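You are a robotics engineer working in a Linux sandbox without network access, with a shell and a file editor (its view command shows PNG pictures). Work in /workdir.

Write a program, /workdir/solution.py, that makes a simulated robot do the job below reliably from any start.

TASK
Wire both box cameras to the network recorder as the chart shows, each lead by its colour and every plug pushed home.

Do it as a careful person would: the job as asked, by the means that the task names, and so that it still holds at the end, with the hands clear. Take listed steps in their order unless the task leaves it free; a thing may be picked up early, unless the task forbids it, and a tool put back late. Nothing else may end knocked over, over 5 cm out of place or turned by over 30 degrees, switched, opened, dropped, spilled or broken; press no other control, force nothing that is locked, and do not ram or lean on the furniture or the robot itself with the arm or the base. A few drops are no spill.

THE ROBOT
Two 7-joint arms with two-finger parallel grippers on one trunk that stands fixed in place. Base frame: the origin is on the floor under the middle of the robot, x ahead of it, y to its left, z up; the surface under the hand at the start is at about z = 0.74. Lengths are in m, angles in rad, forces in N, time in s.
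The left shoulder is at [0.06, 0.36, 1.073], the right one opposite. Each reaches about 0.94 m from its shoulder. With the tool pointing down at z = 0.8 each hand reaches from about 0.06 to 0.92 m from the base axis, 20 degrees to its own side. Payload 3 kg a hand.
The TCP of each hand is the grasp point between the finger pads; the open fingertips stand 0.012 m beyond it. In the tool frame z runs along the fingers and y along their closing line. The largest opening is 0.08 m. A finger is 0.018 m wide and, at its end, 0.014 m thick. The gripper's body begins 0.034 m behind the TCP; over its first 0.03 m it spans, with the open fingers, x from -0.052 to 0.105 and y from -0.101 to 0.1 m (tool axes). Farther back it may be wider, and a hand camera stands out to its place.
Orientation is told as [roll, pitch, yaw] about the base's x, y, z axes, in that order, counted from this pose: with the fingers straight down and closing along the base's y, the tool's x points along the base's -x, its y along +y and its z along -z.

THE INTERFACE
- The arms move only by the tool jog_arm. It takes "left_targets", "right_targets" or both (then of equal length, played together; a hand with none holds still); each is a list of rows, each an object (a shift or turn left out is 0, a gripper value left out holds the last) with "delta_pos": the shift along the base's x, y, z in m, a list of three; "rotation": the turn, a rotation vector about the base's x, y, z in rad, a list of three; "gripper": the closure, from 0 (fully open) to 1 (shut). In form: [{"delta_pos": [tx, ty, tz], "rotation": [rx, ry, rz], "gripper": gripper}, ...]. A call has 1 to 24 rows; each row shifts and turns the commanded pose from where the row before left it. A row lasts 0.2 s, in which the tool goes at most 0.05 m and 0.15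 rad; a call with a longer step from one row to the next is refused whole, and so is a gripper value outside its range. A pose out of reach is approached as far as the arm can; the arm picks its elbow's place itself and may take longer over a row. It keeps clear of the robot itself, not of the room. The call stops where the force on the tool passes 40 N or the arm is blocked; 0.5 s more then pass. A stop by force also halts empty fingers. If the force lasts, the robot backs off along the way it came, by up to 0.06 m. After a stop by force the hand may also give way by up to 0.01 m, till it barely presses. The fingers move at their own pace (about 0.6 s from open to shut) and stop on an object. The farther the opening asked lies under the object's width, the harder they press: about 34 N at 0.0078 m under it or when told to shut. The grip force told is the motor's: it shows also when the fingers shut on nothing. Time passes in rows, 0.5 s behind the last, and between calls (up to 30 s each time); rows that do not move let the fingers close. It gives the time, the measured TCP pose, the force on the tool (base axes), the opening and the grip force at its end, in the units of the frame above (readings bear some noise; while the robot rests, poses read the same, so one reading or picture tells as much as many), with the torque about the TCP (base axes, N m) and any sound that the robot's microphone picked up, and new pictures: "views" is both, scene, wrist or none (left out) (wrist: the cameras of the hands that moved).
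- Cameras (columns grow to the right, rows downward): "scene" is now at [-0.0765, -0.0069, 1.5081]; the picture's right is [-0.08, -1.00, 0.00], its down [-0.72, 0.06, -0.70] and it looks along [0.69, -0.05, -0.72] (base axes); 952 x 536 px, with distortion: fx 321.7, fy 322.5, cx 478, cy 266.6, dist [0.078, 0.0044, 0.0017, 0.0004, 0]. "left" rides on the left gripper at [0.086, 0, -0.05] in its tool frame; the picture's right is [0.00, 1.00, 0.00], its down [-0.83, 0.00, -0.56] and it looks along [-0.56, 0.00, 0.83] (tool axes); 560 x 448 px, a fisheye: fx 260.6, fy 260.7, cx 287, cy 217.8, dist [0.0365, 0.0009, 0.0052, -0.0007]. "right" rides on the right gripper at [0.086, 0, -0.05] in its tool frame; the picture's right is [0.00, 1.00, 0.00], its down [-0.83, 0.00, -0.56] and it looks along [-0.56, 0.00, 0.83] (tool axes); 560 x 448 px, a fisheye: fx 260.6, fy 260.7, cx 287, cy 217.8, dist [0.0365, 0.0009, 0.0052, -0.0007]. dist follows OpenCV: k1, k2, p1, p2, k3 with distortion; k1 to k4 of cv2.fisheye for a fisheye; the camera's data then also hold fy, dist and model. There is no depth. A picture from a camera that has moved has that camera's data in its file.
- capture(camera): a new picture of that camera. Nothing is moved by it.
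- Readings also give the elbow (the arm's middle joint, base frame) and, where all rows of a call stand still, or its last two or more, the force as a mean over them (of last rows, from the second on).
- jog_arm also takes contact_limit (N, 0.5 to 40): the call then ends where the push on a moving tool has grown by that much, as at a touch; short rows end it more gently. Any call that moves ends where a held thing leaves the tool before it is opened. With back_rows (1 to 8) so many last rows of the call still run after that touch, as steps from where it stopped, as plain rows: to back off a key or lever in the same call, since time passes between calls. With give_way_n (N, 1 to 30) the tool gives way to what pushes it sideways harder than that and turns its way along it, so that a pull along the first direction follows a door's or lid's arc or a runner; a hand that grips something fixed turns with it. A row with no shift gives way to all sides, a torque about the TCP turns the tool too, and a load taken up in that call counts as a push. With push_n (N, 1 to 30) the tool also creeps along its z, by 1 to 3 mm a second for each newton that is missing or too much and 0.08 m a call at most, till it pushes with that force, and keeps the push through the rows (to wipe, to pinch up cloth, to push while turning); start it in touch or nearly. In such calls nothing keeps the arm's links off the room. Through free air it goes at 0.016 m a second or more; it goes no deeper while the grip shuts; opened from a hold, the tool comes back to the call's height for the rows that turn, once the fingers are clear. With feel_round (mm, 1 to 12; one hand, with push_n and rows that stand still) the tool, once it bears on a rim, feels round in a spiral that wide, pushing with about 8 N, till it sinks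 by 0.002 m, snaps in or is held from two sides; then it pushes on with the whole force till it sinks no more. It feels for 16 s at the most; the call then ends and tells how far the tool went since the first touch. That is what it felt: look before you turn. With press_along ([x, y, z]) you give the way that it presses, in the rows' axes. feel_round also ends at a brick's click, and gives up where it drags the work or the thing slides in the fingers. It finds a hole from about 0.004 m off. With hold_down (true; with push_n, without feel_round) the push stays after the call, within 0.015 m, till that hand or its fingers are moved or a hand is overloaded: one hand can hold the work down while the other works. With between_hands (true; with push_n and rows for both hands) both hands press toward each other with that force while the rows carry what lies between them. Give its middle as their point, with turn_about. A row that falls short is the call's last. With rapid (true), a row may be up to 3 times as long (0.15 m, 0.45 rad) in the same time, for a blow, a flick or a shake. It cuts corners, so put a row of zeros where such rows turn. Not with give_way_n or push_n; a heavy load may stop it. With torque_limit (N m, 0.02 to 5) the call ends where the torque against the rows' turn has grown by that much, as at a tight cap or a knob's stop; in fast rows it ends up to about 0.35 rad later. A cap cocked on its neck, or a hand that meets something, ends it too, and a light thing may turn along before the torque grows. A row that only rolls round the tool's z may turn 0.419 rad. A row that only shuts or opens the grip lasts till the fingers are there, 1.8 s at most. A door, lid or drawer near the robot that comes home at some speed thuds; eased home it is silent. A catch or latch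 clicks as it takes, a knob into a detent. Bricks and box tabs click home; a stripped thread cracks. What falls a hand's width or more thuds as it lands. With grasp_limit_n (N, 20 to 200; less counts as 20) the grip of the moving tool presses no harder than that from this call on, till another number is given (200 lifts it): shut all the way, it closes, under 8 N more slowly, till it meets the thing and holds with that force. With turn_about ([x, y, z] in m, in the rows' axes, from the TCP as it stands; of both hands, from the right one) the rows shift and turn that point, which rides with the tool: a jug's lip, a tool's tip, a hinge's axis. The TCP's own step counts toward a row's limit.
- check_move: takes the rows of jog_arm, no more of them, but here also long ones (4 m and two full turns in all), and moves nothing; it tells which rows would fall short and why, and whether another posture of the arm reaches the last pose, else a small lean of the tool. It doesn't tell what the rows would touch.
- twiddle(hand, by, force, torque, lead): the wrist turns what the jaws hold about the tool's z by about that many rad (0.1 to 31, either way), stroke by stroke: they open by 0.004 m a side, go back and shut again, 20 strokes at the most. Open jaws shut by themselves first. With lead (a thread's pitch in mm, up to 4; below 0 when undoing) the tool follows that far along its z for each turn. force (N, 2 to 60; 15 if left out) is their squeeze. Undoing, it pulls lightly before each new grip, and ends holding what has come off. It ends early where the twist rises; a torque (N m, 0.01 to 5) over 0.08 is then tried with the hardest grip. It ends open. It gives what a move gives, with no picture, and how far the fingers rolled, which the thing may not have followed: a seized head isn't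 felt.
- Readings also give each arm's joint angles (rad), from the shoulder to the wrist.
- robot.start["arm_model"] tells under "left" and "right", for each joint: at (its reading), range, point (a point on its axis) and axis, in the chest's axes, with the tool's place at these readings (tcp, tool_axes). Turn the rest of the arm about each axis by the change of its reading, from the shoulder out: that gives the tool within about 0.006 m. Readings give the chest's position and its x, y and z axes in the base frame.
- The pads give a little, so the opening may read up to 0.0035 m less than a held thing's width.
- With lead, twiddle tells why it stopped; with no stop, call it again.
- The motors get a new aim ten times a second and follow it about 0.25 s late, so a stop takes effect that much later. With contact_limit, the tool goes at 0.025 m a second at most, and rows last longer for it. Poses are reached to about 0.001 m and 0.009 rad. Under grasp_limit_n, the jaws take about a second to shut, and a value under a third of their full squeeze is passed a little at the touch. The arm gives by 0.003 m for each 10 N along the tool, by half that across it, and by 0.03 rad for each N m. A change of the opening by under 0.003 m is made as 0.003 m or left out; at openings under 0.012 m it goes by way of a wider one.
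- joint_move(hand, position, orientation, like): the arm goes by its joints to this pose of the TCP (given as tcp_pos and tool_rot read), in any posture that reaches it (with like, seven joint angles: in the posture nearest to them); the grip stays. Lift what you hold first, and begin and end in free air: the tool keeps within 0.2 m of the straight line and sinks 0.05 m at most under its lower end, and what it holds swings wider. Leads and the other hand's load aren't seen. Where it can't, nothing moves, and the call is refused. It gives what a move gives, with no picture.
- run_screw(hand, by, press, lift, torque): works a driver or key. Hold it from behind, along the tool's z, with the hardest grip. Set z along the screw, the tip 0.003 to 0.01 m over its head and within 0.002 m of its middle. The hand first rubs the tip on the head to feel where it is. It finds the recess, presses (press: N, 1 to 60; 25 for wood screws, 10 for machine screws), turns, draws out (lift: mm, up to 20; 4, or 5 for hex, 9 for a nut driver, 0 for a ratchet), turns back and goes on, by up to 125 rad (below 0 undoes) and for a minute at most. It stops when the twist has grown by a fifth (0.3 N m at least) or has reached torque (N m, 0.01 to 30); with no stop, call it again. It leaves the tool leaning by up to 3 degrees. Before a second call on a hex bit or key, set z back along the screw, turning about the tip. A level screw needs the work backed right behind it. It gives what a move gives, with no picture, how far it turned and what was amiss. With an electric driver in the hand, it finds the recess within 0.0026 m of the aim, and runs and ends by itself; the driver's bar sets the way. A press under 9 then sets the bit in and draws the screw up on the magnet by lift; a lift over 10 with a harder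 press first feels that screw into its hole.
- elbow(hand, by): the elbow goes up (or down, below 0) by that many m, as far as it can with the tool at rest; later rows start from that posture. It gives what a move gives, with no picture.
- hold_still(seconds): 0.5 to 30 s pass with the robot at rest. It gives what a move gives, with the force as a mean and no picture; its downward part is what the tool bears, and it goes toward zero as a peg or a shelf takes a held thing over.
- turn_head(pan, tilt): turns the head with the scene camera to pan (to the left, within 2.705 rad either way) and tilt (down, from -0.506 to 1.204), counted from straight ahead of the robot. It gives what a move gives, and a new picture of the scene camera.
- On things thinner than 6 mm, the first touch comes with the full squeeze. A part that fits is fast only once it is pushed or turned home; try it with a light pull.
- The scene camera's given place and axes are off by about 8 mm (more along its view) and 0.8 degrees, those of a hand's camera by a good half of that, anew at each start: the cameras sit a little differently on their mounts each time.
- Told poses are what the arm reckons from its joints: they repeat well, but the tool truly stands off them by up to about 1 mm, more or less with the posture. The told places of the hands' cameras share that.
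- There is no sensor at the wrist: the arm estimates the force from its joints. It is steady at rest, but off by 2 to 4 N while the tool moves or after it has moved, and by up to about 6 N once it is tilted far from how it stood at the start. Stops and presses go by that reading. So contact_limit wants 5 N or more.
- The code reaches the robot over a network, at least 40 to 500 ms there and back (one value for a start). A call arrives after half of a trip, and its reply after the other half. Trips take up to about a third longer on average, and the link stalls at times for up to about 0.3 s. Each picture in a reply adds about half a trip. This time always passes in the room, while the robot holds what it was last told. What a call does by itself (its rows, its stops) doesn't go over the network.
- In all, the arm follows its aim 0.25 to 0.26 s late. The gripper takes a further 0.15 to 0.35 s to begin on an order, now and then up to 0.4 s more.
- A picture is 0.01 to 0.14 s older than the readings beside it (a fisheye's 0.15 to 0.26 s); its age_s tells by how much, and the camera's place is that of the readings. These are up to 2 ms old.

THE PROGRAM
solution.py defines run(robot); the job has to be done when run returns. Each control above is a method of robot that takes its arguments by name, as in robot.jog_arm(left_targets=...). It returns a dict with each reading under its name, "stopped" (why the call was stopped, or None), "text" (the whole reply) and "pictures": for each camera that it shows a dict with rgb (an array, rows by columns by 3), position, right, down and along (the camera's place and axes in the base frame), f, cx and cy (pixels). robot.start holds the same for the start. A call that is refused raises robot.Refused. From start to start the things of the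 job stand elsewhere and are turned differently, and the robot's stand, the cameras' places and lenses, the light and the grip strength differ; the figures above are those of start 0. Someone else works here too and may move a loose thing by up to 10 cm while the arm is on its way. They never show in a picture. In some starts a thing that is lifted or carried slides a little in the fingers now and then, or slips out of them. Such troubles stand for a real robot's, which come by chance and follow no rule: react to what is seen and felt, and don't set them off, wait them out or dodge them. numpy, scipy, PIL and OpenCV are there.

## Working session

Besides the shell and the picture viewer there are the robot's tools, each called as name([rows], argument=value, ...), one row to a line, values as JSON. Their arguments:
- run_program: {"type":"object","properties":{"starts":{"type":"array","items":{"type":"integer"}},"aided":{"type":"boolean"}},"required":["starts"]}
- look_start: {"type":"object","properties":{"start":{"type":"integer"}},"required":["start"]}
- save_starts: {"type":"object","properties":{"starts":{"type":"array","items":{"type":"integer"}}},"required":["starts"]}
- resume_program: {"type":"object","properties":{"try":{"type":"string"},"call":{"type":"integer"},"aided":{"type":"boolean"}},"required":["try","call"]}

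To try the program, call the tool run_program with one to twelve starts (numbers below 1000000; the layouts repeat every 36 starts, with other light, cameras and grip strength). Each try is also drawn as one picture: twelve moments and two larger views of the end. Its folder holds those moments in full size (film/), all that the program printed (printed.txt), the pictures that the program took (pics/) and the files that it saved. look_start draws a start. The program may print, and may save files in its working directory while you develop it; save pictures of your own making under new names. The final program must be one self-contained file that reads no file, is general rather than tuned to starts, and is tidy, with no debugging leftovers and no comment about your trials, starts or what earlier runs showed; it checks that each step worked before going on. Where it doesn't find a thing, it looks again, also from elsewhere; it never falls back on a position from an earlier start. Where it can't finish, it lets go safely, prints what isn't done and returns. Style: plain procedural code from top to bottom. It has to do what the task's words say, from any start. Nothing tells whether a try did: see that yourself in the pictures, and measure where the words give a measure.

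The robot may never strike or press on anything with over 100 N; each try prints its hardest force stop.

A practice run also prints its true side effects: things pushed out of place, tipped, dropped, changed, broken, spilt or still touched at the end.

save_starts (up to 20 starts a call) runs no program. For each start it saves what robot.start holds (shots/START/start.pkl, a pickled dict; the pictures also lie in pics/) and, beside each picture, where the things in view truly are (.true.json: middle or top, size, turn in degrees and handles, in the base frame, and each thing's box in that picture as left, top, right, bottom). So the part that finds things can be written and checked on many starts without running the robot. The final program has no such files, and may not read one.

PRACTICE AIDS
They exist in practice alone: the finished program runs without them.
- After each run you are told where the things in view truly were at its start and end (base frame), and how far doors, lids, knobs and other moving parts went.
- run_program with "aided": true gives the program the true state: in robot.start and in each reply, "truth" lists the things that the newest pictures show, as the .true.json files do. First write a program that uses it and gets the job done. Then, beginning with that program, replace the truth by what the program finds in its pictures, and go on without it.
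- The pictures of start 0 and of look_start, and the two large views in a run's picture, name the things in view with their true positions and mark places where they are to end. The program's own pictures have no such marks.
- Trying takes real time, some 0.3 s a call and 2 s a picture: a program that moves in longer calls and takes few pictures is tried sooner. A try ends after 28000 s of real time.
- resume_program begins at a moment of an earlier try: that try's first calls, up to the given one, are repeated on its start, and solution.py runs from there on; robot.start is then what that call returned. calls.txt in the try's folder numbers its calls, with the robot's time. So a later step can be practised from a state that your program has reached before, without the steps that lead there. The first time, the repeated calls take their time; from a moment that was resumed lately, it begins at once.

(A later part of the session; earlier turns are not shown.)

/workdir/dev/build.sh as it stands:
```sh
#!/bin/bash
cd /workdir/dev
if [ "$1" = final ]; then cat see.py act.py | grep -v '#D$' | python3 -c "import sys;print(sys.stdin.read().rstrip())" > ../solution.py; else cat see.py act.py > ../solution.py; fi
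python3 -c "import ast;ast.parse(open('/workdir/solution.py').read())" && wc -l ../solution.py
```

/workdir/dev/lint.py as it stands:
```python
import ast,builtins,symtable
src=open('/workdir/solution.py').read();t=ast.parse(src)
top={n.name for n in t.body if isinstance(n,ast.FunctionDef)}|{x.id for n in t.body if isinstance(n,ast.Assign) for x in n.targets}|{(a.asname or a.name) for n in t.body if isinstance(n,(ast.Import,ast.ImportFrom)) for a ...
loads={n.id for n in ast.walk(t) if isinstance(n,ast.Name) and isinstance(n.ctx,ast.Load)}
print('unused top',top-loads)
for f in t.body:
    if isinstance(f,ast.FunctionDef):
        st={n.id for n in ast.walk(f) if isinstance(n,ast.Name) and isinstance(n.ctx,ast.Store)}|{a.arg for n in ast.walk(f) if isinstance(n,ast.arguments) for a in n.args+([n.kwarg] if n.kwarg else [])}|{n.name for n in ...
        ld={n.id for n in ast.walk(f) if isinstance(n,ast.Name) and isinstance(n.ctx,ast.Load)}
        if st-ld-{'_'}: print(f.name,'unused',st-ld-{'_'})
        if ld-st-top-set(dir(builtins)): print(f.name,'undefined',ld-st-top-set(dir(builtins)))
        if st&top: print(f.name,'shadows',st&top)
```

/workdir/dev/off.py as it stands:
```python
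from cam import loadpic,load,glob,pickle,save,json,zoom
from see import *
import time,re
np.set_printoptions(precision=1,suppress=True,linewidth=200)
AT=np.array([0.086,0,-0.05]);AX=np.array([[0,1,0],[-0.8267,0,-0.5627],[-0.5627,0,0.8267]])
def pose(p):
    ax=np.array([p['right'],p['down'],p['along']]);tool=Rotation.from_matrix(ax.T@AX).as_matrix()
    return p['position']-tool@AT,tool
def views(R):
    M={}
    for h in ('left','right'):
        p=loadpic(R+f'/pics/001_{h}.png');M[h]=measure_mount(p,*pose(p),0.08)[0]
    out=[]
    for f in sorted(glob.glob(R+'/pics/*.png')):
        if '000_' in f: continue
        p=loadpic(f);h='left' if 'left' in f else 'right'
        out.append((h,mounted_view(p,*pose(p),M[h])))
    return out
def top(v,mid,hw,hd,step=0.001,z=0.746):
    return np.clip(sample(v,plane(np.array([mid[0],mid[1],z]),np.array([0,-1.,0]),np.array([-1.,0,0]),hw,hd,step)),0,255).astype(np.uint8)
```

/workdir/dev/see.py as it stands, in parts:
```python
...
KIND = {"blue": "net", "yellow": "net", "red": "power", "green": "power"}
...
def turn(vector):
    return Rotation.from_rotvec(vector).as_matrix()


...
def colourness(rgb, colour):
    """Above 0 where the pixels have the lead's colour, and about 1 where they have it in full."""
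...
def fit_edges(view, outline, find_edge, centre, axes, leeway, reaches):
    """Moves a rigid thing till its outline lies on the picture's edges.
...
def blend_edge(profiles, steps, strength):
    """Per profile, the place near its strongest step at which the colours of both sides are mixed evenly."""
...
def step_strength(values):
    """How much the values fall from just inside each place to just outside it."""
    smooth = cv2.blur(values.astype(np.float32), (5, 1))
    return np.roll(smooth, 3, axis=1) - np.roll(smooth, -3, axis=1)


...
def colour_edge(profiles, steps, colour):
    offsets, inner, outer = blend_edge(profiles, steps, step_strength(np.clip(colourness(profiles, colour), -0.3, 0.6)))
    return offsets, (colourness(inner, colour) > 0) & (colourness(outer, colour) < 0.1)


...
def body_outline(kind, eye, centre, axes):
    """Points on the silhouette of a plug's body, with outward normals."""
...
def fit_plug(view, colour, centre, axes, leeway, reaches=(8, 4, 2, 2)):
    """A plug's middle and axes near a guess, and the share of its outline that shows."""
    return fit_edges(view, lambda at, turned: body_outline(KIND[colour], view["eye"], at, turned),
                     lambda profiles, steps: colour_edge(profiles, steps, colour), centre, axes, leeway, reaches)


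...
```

```bash
cd /workdir; sed -n 860,1140p solution.py
```

```text
def spot_cost(rig, job, spot, held_at, tail):
    """How bad it is to bring a plug to a spot by holding its lead at a place that is so far behind it."""
    plug, socket, mate = job
    recorder = rig["devices"]["recorder"]
    axes = heading(recorder["yaw"])
    ahead, left, _ = (spot - recorder["middle"]) @ axes
    foreign = others(plug["colour"])
    cost = colour_area(plug["view"], foreign, spot, axes, 0.03, 0.035) \
        + 0.3 * colour_area(plug["view"], foreign, spot - 0.09 * axes[:, 0], axes, 0.06, 0.015)
    cost += 3e4 * (max(0.0, ahead + 0.07) + max(0.0, abs(left) - 0.36) + max(0.0, 0.45 - held_at[0]))
    for colour in foreign:
        hung = plugged_ends(rig, colour)
        cost += 200 * bool(hung and in_field(rig, spot, hung))
    if mate in rig["filled"]:
        slack = np.linalg.norm(seat(rig, socket)[0] - seat(rig, mate)[0]) + 0.06 - tail
        cost += 3e4 * max(0.0, np.linalg.norm(held_at - seat(rig, mate)[0] + 0.025 * axes[:, 0]) - slack)
    return cost


def open_spot(rig, job, near, befores):
    """The best spot for a plug close to a place, at one of these distances before the devices."""
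    recorder = rig["devices"]["recorder"]
    left = (near - recorder["middle"]) @ heading(recorder["yaw"])[:, 1]
    return min((bench_place(rig, before, left + aside, 0.004) for before in befores for aside in np.arange(-7, 8) * 0.015),
               key=lambda spot: spot_cost(rig, job, spot, spot, 0.0) + 1e3 * np.linalg.norm(spot - near))


def plan_draw(rig, plug, neighbours):
    """A hand and its pose on a free stretch of a plug's cable, behind what lies over it, and that station's number."""
    cable, plans = plug["cable"], []
    crossed = max([index + 4 for index, station in enumerate(cable[:30]) if station["over"]], default=0)
    for index, station in list(enumerate(cable))[3:]:
        for skew in (0.0, 0.3, -0.3):
            yaw = np.arctan(np.tan(station["yaw"])) + skew
            place, axes = np.r_[station["place"][:2], grasp_height(0.0, 0.0024)], tool_axes(yaw, 0.0)
            hand = min(SIDE, key=lambda hand: stretch(hand, place, axes))
            if stretch(hand, place, axes) < REACH and clear_of_devices(rig, place, axes):
                clutter = sum(colour_area(plug["view"], others(plug["colour"]), station["place"] + up * UP,
                                          heading(yaw), 0.014, 0.026) for up in (0.0, 0.022))
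                cost = clutter + 2 * index + 60 * abs(skew) + 150 * (index < crossed) \
                    + 300 * among(place, rig["vain draws"]) \
                    + 500 * (not fingers_free(station["place"], heading(yaw), neighbours))
                plans.append((cost, hand, place, yaw, index))
    return min(plans, key=lambda plan: plan[0])[1:] if plans else None


def draw_free(rig, job, neighbours):
    """Draws a plug by its cable to an open spot, without taking the fingers through another lead."""
    plug = job[0]
    plan = plan_draw(rig, plug, neighbours)
    if plan is None:
        return
    hand, place, yaw, index = plan
    tail = 0.019 + 0.005 * index
    end_axes = tool_axes(np.clip(yaw - wrapped(plug["cable"][index]["yaw"]), -1.4, 1.4), 0.0)

    def cost(way):
        angle, length = way
        end = place - length * heading(angle)[:, 0]
        lands = end + tail * (plug["centre"] - end) / np.linalg.norm(plug["centre"] - end)
        swept = sum(colour_area(plug["view"], others(plug["colour"]), np.r_[(place + end)[:2] / 2, BENCH + up],
                                heading(angle), length / 2 + 0.01, 0.018) for up in (0.004, 0.026))
        return spot_cost(rig, job, np.r_[lands[:2], BENCH + 0.004], end, tail) + 2 * swept + 500 * length \
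            + 30 * abs(angle) + 300 * (np.linalg.norm(lands - plug["centre"]) < 0.03) \
            + 1e4 * (not clear_of_devices(rig, end, end_axes))

    ways = [(angle, length) for angle in np.arange(-7, 8) * 0.25 for length in np.arange(0.04, 0.17, 0.02)]
    angle, length = min(ways, key=cost)
    way = -heading(angle)[:, 0]
    axes = tool_axes(yaw, 0.0)
    # A plug that is only hemmed in is lifted over its neighbour; any other stays low, to pass under what lies over it.
    hemmed_in = not (fingers_free(plug["centre"], heading(plug["yaw"]), neighbours) or leads_over(plug))
    drawn = False
    if travel(rig, hand, np.r_[place[:2], TRAVEL_Z], axes, span=[place + length * way], opening=0.023):
        if lower(rig, hand, place, axes) and 0.0015 < set_fingers(rig, hand, 0.0) < 0.011:
            lifted = place + (0.045 if hemmed_in else 0.004) * UP
            drawn = move(rig, {hand: (lifted + 0.015 * way, axes)}, step=0.005) \
                and move(rig, {hand: (lifted + length * way, end_axes)}, step=0.005, contact_limit=9)
            if not drawn:
                shift_hand(rig, hand, -min((rig["aim"][hand][0] - place) @ way, 0.04) * way, step=0.01)
            if hemmed_in:
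                shift_hand(rig, hand, (place[2] + 0.004 - rig["aim"][hand][0][2]) * UP, step=0.005, contact_limit=8)
        set_fingers(rig, hand, 0.023)
    if not drawn:
        rig["vain draws"].append(place)


# The job

def pair_up(rig, plugs):
    """Jobs of a loose plug, its socket and the socket of the lead's other end, such that no lead crosses itself."""
    jobs = []
    for colour, sockets in rig["wiring"].items():
        ends = sorted((plug for plug in plugs if plug["colour"] == colour), key=lambda plug: plug["centre"][1])
        free = sorted((socket for socket in sockets if socket not in rig["filled"]),
                      key=lambda socket: seat(rig, socket)[0][1])
        if len(ends) == 1:
            free.sort(key=lambda socket: np.linalg.norm(seat(rig, socket)[0] - ends[0]["centre"]))
        jobs += [(plug, socket, sockets[1 - sockets.index(socket)]) for plug, socket in zip(ends, free)]
    return jobs


def leads_over(plug):
    return {colour for station in plug["cable"] for colour in station["over"]}


def in_the_way(rig, job, jobs):
    """The jobs whose plugs this job's lead would come to hang over, or whose cables lie on this one."""
    plug, socket, mate = job
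    hung = [socket, mate] if KIND[plug["colour"]] == "power" or mate in rig["filled"] else [socket]
    found = []
    for other in jobs:
        crossings = [station["place"] for station in plug["cable"] if other[0]["colour"] in station["over"]]
        lies_on = any(np.linalg.norm(station["place"] - crossing) < 0.01
                      for station in other[0]["cable"] for crossing in crossings)
        if other[0]["colour"] != plug["colour"] and (lies_on or in_field(rig, other[0]["centre"], hung)):
            found.append(other)
    return found


def would_hook(rig, job):
    """Whether the way to its socket takes a plug over a plugged-in lead that its cable runs under."""
    plug, socket, _ = job
    home, axes = seat(rig, socket)
    way = (home - 0.04 * axes[:, 0] - plug["centre"]) * [1, 1, 0]
    fixed = [colour for colour in leads_over(plug) if plugged_ends(rig, colour)]
    return colour_area(plug["view"], fixed, plug["centre"] + way / 2 + 0.02 * UP, heading(np.arctan2(way[1], way[0])),
                       np.linalg.norm(way) / 2 + 0.002, 0.004) > 10


def rank(rig, job, jobs):
    """Short leads come first, since the long ones run round them; then what disturbs the others least."""
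    plug, socket, _ = job
    drag = sum(abs(np.linalg.norm(other["centre"] - seat(rig, socket)[0]) - 0.15)
               + 0.1 * in_field(rig, other["centre"], [socket])
               for other, _, _ in jobs if other["colour"] == plug["colour"] and other is not plug)
    hindrances = len(in_the_way(rig, job, jobs)) + len(leads_over(plug))
    return rig["tries"][socket] // 4, KIND[plug["colour"]] == "net", hindrances, drag


def grip(rig, plug, goal, plugs):
    """Picks a plug up where that can be done. Gives the hand and the hold; the hand is None where nothing was tried."""
    neighbours = [other for other in plugs if other is not plug]
    plan = None if among(plug["centre"], rig["vain picks"]) else plan_grasp(rig, SIDE, plug, goal, neighbours)
    if plan is None:
        return None, None
    hold = pick(rig, plan[0], plug, goal, neighbours)
    if hold is None:
        rig["vain picks"].append(plug["centre"])
    return plan[0], hold


def do_next(rig, plugs):
    """Does one step: lays a plug aside that is in the way, draws the next plug free or plugs it in."""
    jobs = pair_up(rig, plugs)
    job = min(jobs, key=lambda job: rank(rig, job, jobs))
    plug, socket, _ = job
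    for other in in_the_way(rig, job, jobs):
        if rig["moved"][other[1]] < 2 and not leads_over(other[0]):
            spot = open_spot(rig, other, other[0]["centre"] - [0.04, 0.0, 0.0], (0.185, 0.21, 0.24, 0.27))
            hand, hold = grip(rig, other[0], spot, plugs)
            if hold:
                rig["moved"][other[1]] += 1
                carry(rig, hand, hold, spot, seat(rig, socket)[1])
                put_down(rig, hand, hold, spot)
            if hand:
                return
    rig["tries"][socket] += 1
    home, axes = seat(rig, socket)
    hand, hold = (None, None) if rig["tries"][socket] <= 2 and would_hook(rig, job) else grip(rig, plug, home, plugs)
    if hand is None:
        draw_free(rig, job, [other for other in plugs if other is not plug])
        rig["vain picks"].clear()
    elif hold:
        done, hold = insert(rig, hand, plug["colour"], socket, hold)
        if done:
            set_fingers(rig, hand, OPENING)
        else:
            if holds_plug(rig, hand, plug["colour"]):
                rig["entered"].pop(socket, None)
            near = held_plug(rig, hand, hold)[0] - 0.05 * axes[:, 0]
            put_down(rig, hand, hold, open_spot(rig, job, near, (0.08, 0.11, 0.14, 0.17, 0.2)))


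def stands_out(rig, view, socket, colour):
    """How far a socket's plug stands out in a near view, or None where it doesn't show."""
    home, axes = seat(rig, socket)
    leeway = [0.005, 0.0005, 0.0002, 0.02, 0.02, 0.02]
    fits = [fit_plug(view, colour, home - out * axes[:, 0], axes, leeway, (5, 3, 2)) for out in (0.0, 0.005)]
    centre, _, share = max(fits, key=lambda fit: fit[2])
    return max(0.0, (home - centre) @ axes[:, 0]) if share > 0.3 else None


def inspect(rig):
    """The plugs that weren't both heard to snap in and seen to be home: socket, colour and how far they stand out."""
    doubtful = []
    for name in sorted(DEVICES, key=lambda name: -rig["devices"][name]["middle"][1]):
        view = look_at_face(rig, rig["devices"][name])
        for colour, sockets in rig["wiring"].items():
            for socket in sockets:
                if socket[0] == name:
                    out = view and stands_out(rig, view, socket, colour)
                    if out is None or out > 0.0009 or not rig["entered"].get(socket):
                        doubtful.append((socket, colour, out or 0.0))
    return doubtful


def push_again(rig, socket, colour, out):
    """Grips a plug that sits in its socket and pushes it home."""
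    home, axes = seat(rig, socket)
    hand = "left" if home[1] > 0 else "right"
    hold = np.array([0.004, 0.0, -0.0085]) @ tool_axes(0.0, 0.2), tool_axes(0.0, 0.2).T
    place, tool = carrying(hold, home - out * axes[:, 0], axes)
    if not (travel(rig, hand, np.r_[place[:2], TRAVEL_Z], tool, opening=OPENING)
            and move(rig, {hand: (place, tool)}, step=0.005, contact_limit=8)):
        return False
    if set_fingers(rig, hand, 0.0) < 0.008:
        rig["entered"].pop(socket, None)
    done = holds_plug(rig, hand, colour) and push_home(rig, hand, hold, home, axes[:, 0])
    set_fingers(rig, hand, OPENING)
    return done


def wire_up(rig):
    """Does the job and gives what is left undone."""
    if not measure_mounts(rig):
        return "all leads: the hand cameras didn't see the fingers"
    if not (find_recorder(rig) and find_cameras(rig)):
        return "all leads: not all three devices were found"
    if not find_wiring(rig):
        return "all leads: the chart couldn't be read"
    sockets = [socket for pair in rig["wiring"].values() for socket in pair]
    rig["tries"], rig["moved"] = dict.fromkeys(sockets, 0), dict.fromkeys(sockets, 0)
    undone, pressed, blind = sockets, set(), 0
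    for _ in range(45):
        plugs = survey(rig)
        undone = [socket for socket in sockets if socket not in rig["filled"]]
        if plugs:
            blind = 0
            pressed.clear()
            do_next(rig, plugs)
        elif undone:
            blind += 1
            if blind == 2:
                break
        else:
            amiss = [(socket, colour, out) for socket, colour, out in inspect(rig) if socket not in pressed or out > 0.002]
            if not amiss:
                return None
            undone = [socket for socket, _, _ in amiss]
            pressed.update(socket for socket, colour, out in amiss if push_again(rig, socket, colour, out))
    return "the plugs of " + ", ".join(" ".join(socket) for socket in undone)


def run(robot):
    rig = {"robot": robot,
           "now": dict(robot.start),  # the newest readings
           "mounts": {},  # per hand, its camera's place and axes on the tool
           "devices": {},  # per device, the middle and yaw of its row of sockets
           "entered": {},  # the sockets that a plug was pushed into, and whether it snapped in
           "filled": [],  # those of them in which the newest survey showed the plug
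           "vain picks": [],  # places at which a plug couldn't be gripped
           "vain draws": [],  # places at which a cable couldn't be drawn
           "snapped": False}
    rig["aim"] = {hand: told_pose(rig, hand) for hand in SIDE}
    try:
        undone = wire_up(rig)
    except robot.Refused as refusal:
        undone = f"the rest of the wiring, since a move was refused: {refusal}"
        for hand in SIDE:
            if rig["now"][hand + "_width"] < OPENING:
                set_fingers(rig, hand, OPENING)
    rise(rig)
    move(rig, {hand: (np.array([0.52, 0.28 * side, BENCH + 0.28]), tool_axes(0.0, 0.0)) for hand, side in SIDE.items()})
    print("Both cameras are wired." if undone is None else "Not done: " + undone)
```

```bash
cd /workdir/dev; cat holdtest5.py; grep -n "colour_edge\|def fit_plug\|fit_plug(" see.py act.py; cat steps.py; ls ../ | head -40
```

```text
from holdtest4 import *
import off
BI=(0,0.15,0.2,0.25,0.3)
def job(R):
    out=[]
    fs=[f for f in sorted(glob.glob(R+'/pics/*.png')) if '000_' not in f]
    for f,(h,v) in zip(fs,off.views(R)):
        if v['tcp'][2]<0.80:
            c=np.array([0.727,v['tcp'][1],0.767])
            col=max(KIND,key=lambda k:colour_area(v,[k],c,np.eye(3),0.012,0.005))
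            c[0]=0.7665-PLUG[KIND[col]]['nose']-0.028
            r=[fit(v,col,c,np.eye(3),b) for b in BI]
            out.append((R.split('/')[-1],f.split('/')[-1],col,[np.arcsin(x[1][2,0]) for x in r],[(x[0][2]-0.767+0.025*x[1][2,0])*1000 for x in r],[x[2] for x in r]))
    return out
if __name__=='__main__':
    Rs=[R for n in ('022','023','026','028','029','030') for R in sorted(glob.glob(f'/workdir/runs/{n}_start*'))]
    with Pool(4) as p: res=sum(p.map(job,Rs),[])
    pickle.dump(res,open('h5.pkl','wb')); print(len(res))
    for col in KIND:
        P=np.array([r[3] for r in res if r[2]==col]);N=np.array([r[4] for r in res if r[2]==col]);S=np.array([r[5] for r in res if r[2]==col])
        print(col,len(P),'pitched',(np.abs(P)>0.12).sum(0),'nose off',(np.abs(N-np.median(N,0))>2.5).sum(0),'median',np.round(np.median(N,0),2).tolist(),'min share',np.round(S.min(0),2).tolist())
    for r in res:
        if np.ptp(r[4])>2.5 or np.abs(r[3]).max()>0.12: print(r[0][9:],r[1][:3],r[2],np.round(r[3],2).tolist(),np.round(r[4],1).tolist())
see.py:170:def colour_edge(profiles, steps, colour):
see.py:227:def fit_plug(view, colour, centre, axes, leeway, reaches=(8, 4, 2, 2)):
see.py:230:                     lambda profiles, steps: colour_edge(profiles, steps, colour), centre, axes, leeway, reaches)
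see.py:394:        centre, axes, share = fit_plug(view, colour, centre, heading(yaws[np.argmax(scores)]),
act.py:350:    fits = [fit_plug(view, colour, centre + drop * UP, axes @ turn([0.0, pitch, 0.0]), leeway)
act.py:640:    fits = [fit_plug(view, colour, home - out * axes[:, 0], axes, leeway, (5, 3, 2)) for out in (0.0, 0.005)]
# per try: the kinds of pictures taken between surveys (h hover, c hold check) and the number of calls of each step
import sys,glob,json,numpy as np
from scipy.spatial.transform import Rotation
AT=np.array([0.086,0,-0.05]);AX=np.array([[0,1,0],[-0.8267,0,-0.5627],[-0.5627,0,0.8267]])
for d in sorted(glob.glob(f'/workdir/runs/{sys.argv[1]}_start*'),key=lambda d:int(d.split('start')[-1])):
    seq=[]
    for f in sorted(glob.glob(d+'/pics/*.json')):
        if '000_' in f or 'true' in f: continue
        p=json.load(open(f)); ax=np.array([p['right'],p['down'],p['along']]); tool=Rotation.from_matrix(ax.T@AX).as_matrix()
        tcp=np.array(p['position'])-tool@AT
        k='S' if 0.955<tcp[2]<0.965 and tool[0,2]<-0.05 else 'c' if tcp[2]<0.81 else 'h' if tcp[2]<0.842 else 'f' if tcp[2]<0.86 else '-'
        seq.append(k)
    s=''.join(seq).replace('SS','|'); s=s[s.index('|'):]
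    print(d.split('_')[-1],s,'carried to a socket:',sum('c' in x for x in s.split('|')),'checks:',s.count('c'),'hover only:',sum('h' in x and 'c' not in x for x in s.split('|')))
dev
pics
runs
shots
solution.py
start0
```

```bash
cd /workdir/dev; cat holdtest4.py | head -40; sed -n 165,176p see.py; sed -n 225,232p see.py; sed -n 343,358p act.py
```

```text
from holdtest import *
import see
from multiprocessing import Pool
from off import views as offviews
from PIL import Image
def fit(v,colour,c,a,bias):
    def edge(profiles,steps):
        o,i,u=blend_edge(profiles,steps,step_strength(np.clip(colourness(profiles,colour)+bias,-0.3,0.6)))
        return o,(colourness(i,colour)+bias>0)&(colourness(u,colour)+bias<0.1)
    lee=[0.002,0.0004,0.004,0.01,0.12,0.015]
    fits=[fit_edges(v,lambda at,t:body_outline(KIND[colour],v['eye'],at,t),edge,c+d*UP,a@turn([0,p,0]),lee,(8,4,2,2)) for d,p in ((0,0),(-0.004,0),(0,0.25),(0,-0.25))]
    return max(fits,key=lambda f:f[2]+0.12*(f is fits[0]))
BI=(0,0.15,0.25,0.35,0.45)
def job(x):
    run,e,f,t=x; v=V(e,f);c0=v['tcp']+v['tool']@v['hold'][0];a0=v['tool']@v['hold'][1]
    rng=np.random.default_rng(e[1]); out=[]
    for slip in (0,1):
        c,a=c0,a0
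        if slip:
            c=c+np.array([rng.uniform(-0.004,0.004),0,rng.uniform(0,0.004)])*rng.integers(0,2,3);a=a@turn([0,rng.uniform(-0.3,0.3)*rng.integers(0,2),0])
        out.append([(errs(v,t,*r[:2])[4],errs(v,t,*r[:2])[1],r[2]) for r in (fit(v,v['colour'],c,a,b) for b in BI)])
    return v['colour'],out
if __name__=='__main__':
    D=data(); print(len(D))
    with Pool(4) as p: res=p.map(job,D)
    for col in KIND:
        A=np.array([o for c,o in res if c==col]); print(col,len(A))
        for k,b in enumerate(BI):
            e=A[:,:,k,0]; print('  bias',b,'median',np.round(np.median(e[:,0]),2),'sd',np.round(e[:,0].std(),2),'bad',(np.abs(e+0.5)>1.5).sum(0),'y sd',np.round(A[:,0,k,1].std(),2),'share',np.round(np.percentile(A[:,0,k,2],[0,5,50]),2).tolist())
    seq,_=seqs('025_start55272'); T=[]
    for e,f in seq:
        if e[2]=='check_hold' and 104<e[1]<140:
            v=V(e,f);c0=v['tcp']+v['tool']@v['hold'][0];a0=v['tool']@v['hold'][1]
            print(e[1],[(round(float(np.arcsin(r[1][2,0])),2),round(float(r[2]),2)) for r in (fit(v,'yellow',c0,a0,b) for b in BI)])
            T.append(cv2.resize(np.clip(v['rgb'][260:410,210:360],0,255).astype(np.uint8),(260,260)))
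    Image.fromarray(np.hstack(T)).save('ta.png')
def dark_edge(profiles, steps):
    offsets, inner, outer = blend_edge(profiles, steps, step_strength(-np.log(profiles.mean(-1) + 20)))
    return offsets, outer.mean(-1) > 1.4 * inner.mean(-1) + 5


def colour_edge(profiles, steps, colour):
    offsets, inner, outer = blend_edge(profiles, steps, step_strength(np.clip(colourness(profiles, colour), -0.3, 0.6)))
    return offsets, (colourness(inner, colour) > 0) & (colourness(outer, colour) < 0.1)


def pad_outline(width, eye):
    """Points on the edges of both black finger pads, with outward normals, in the tool frame."""


def fit_plug(view, colour, centre, axes, leeway, reaches=(8, 4, 2, 2)):
    """A plug's middle and axes near a guess, and the share of its outline that shows."""
    return fit_edges(view, lambda at, turned: body_outline(KIND[colour], view["eye"], at, turned),
                     lambda profiles, steps: colour_edge(profiles, steps, colour), centre, axes, leeway, reaches)




def check_hold(rig, hand, colour, hold):
    """The held plug's pose in the tool frame as the newest picture shows it, or None."""
    view = hand_view(rig, hand)
    centre, axes = held_plug(rig, hand, hold)
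    leeway = [0.002, 0.0004, 0.004, 0.01, 0.12, 0.015]
    fits = [fit_plug(view, colour, centre + drop * UP, axes @ turn([0.0, pitch, 0.0]), leeway)
            for drop, pitch in ((0.0, 0.0), (-0.004, 0.0), (0.0, 0.25), (0.0, -0.25))]
    centre, axes, share = max(fits, key=lambda fit: fit[2] + 0.12 * (fit is fits[0]))
    seen = (centre - view["tcp"]) @ view["tool"], view["tool"].T @ axes
    dbg("    hold", np.round((seen[0] - hold[0]) @ hold[1] * 1000, 1), np.round(Rotation.from_matrix(hold[1].T @ seen[1]).as_rotvec(), 3), np.round([f[2] for f in fits], 2)) #D
    truth_hold(rig, hand, colour, centre, axes) #D
    rig["log"][-1][4].update(colour=colour, hold=hold, truth=[t for t in rig["now"].get("truth", []) if colour in t["name"] and "plug" in t["name"]]) #D
    return seen if share > 0.4 else None
```

```bash
cd /workdir/dev; cp see.py see_v4.py; cp act.py act_v4.py
python3 - <<'E'
s=open('see.py').read()
s=s.replace('''def colour_edge(profiles, steps, colour):
    offsets, inner, outer = blend_edge(profiles, steps, step_strength(np.clip(colourness(profiles, colour), -0.3, 0.6)))
    return offsets, (colourness(inner, colour) > 0) & (colourness(outer, colour) < 0.1)
''','''def colour_edge(profiles, steps, colour, shade):
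    strength = step_strength(np.clip(colourness(profiles, colour) + shade, -0.3, 0.6))
    offsets, inner, outer = blend_edge(profiles, steps, strength)
    return offsets, (colourness(inner, colour) + shade > 0) & (colourness(outer, colour) + shade < 0.1)
''')
s=s.replace('''def fit_plug(view, colour, centre, axes, leeway, reaches=(8, 4, 2, 2)):
    """A plug's middle and axes near a guess, and the share of its outline that shows."""
    return fit_edges(view, lambda at, turned: body_outline(KIND[colour], view["eye"], at, turned),
                     lambda profiles, steps: colour_edge(profiles, steps, colour), centre, axes, leeway, reaches)
''','''def fit_plug(view, colour, centre, axes, leeway, reaches, shade=0.0):
    """A plug's middle and axes near a guess, and the share of its outline that shows.

    shade tells by how much its colour may be dulled."""
    return fit_edges(view, lambda at, turned: body_outline(KIND[colour], view["eye"], at, turned),
                     lambda profiles, steps: colour_edge(profiles, steps, colour, shade), centre, axes, leeway, reaches)
''')
open('see.py','w').write(s)
a=open('act.py').read()
a=a.replace('''axes @ turn([0.0, pitch, 0.0]), leeway)
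''','''axes @ turn([0.0, pitch, 0.0]), leeway, (8, 4, 2, 2), shade=0.15)
''')
open('act.py','w').write(a)
E
./build.sh final; python3 lint.py; awk '{ if (length($0)>124) print FILENAME": "FNR": "length($0) }' ../solution.py; diff final_028.py ../solution.py
python3 - <<'E'
import glob
used={int(d.split('start')[-1]) for d in glob.glob('/workdir/runs/*_start*')}
import random
random.seed(31); L=list(range(36)); random.shuffle(L)
S=[36*(15000+37*k)+l for k,l in enumerate(L)]
assert not used&set(S)
print(S[:12]);print(S[12:24]);print(S[24:])
E
```

```text
1138 ../solution.py
unused top {'run'}
170,172c170,173
< def colour_edge(profiles, steps, colour):
<     offsets, inner, outer = blend_edge(profiles, steps, step_strength(np.clip(colourness(profiles, colour), -0.3, 0.6)))
<     return offsets, (colourness(inner, colour) > 0) & (colourness(outer, colour) < 0.1)
---
> def colour_edge(profiles, steps, colour, shade):
>     strength = step_strength(np.clip(colourness(profiles, colour) + shade, -0.3, 0.6))
>     offsets, inner, outer = blend_edge(profiles, steps, strength)
>     return offsets, (colourness(inner, colour) + shade > 0) & (colourness(outer, colour) + shade < 0.1)
227,228c228,231
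< def fit_plug(view, colour, centre, axes, leeway, reaches=(8, 4, 2, 2)):
<     """A plug's middle and axes near a guess, and the share of its outline that shows."""
---
> def fit_plug(view, colour, centre, axes, leeway, reaches, shade=0.0):
>     """A plug's middle and axes near a guess, and the share of its outline that shows.
> 
>     shade tells by how much its colour may be dulled."""
230c233
<                      lambda profiles, steps: colour_edge(profiles, steps, colour), centre, axes, leeway, reaches)
---
>                      lambda profiles, steps: colour_edge(profiles, steps, colour, shade), centre, axes, leeway, reaches)
774c777
<     fits = [fit_plug(view, colour, centre + drop * UP, axes @ turn([0.0, pitch, 0.0]), leeway)
---
>     fits = [fit_plug(view, colour, centre + drop * UP, axes @ turn([0.0, pitch, 0.0]), leeway, (8, 4, 2, 2), shade=0.15)
[540015, 541342, 542683, 544004, 545346, 546662, 548003, 549340, 550661, 551994, 553355, 554664]
[556004, 557347, 558675, 559993, 561326, 562670, 564008, 565332, 566674, 568001, 569327, 570664]
[571990, 573333, 574649, 575967, 577300, 578629, 579981, 581301, 582649, 583963, 585318, 586620]
```

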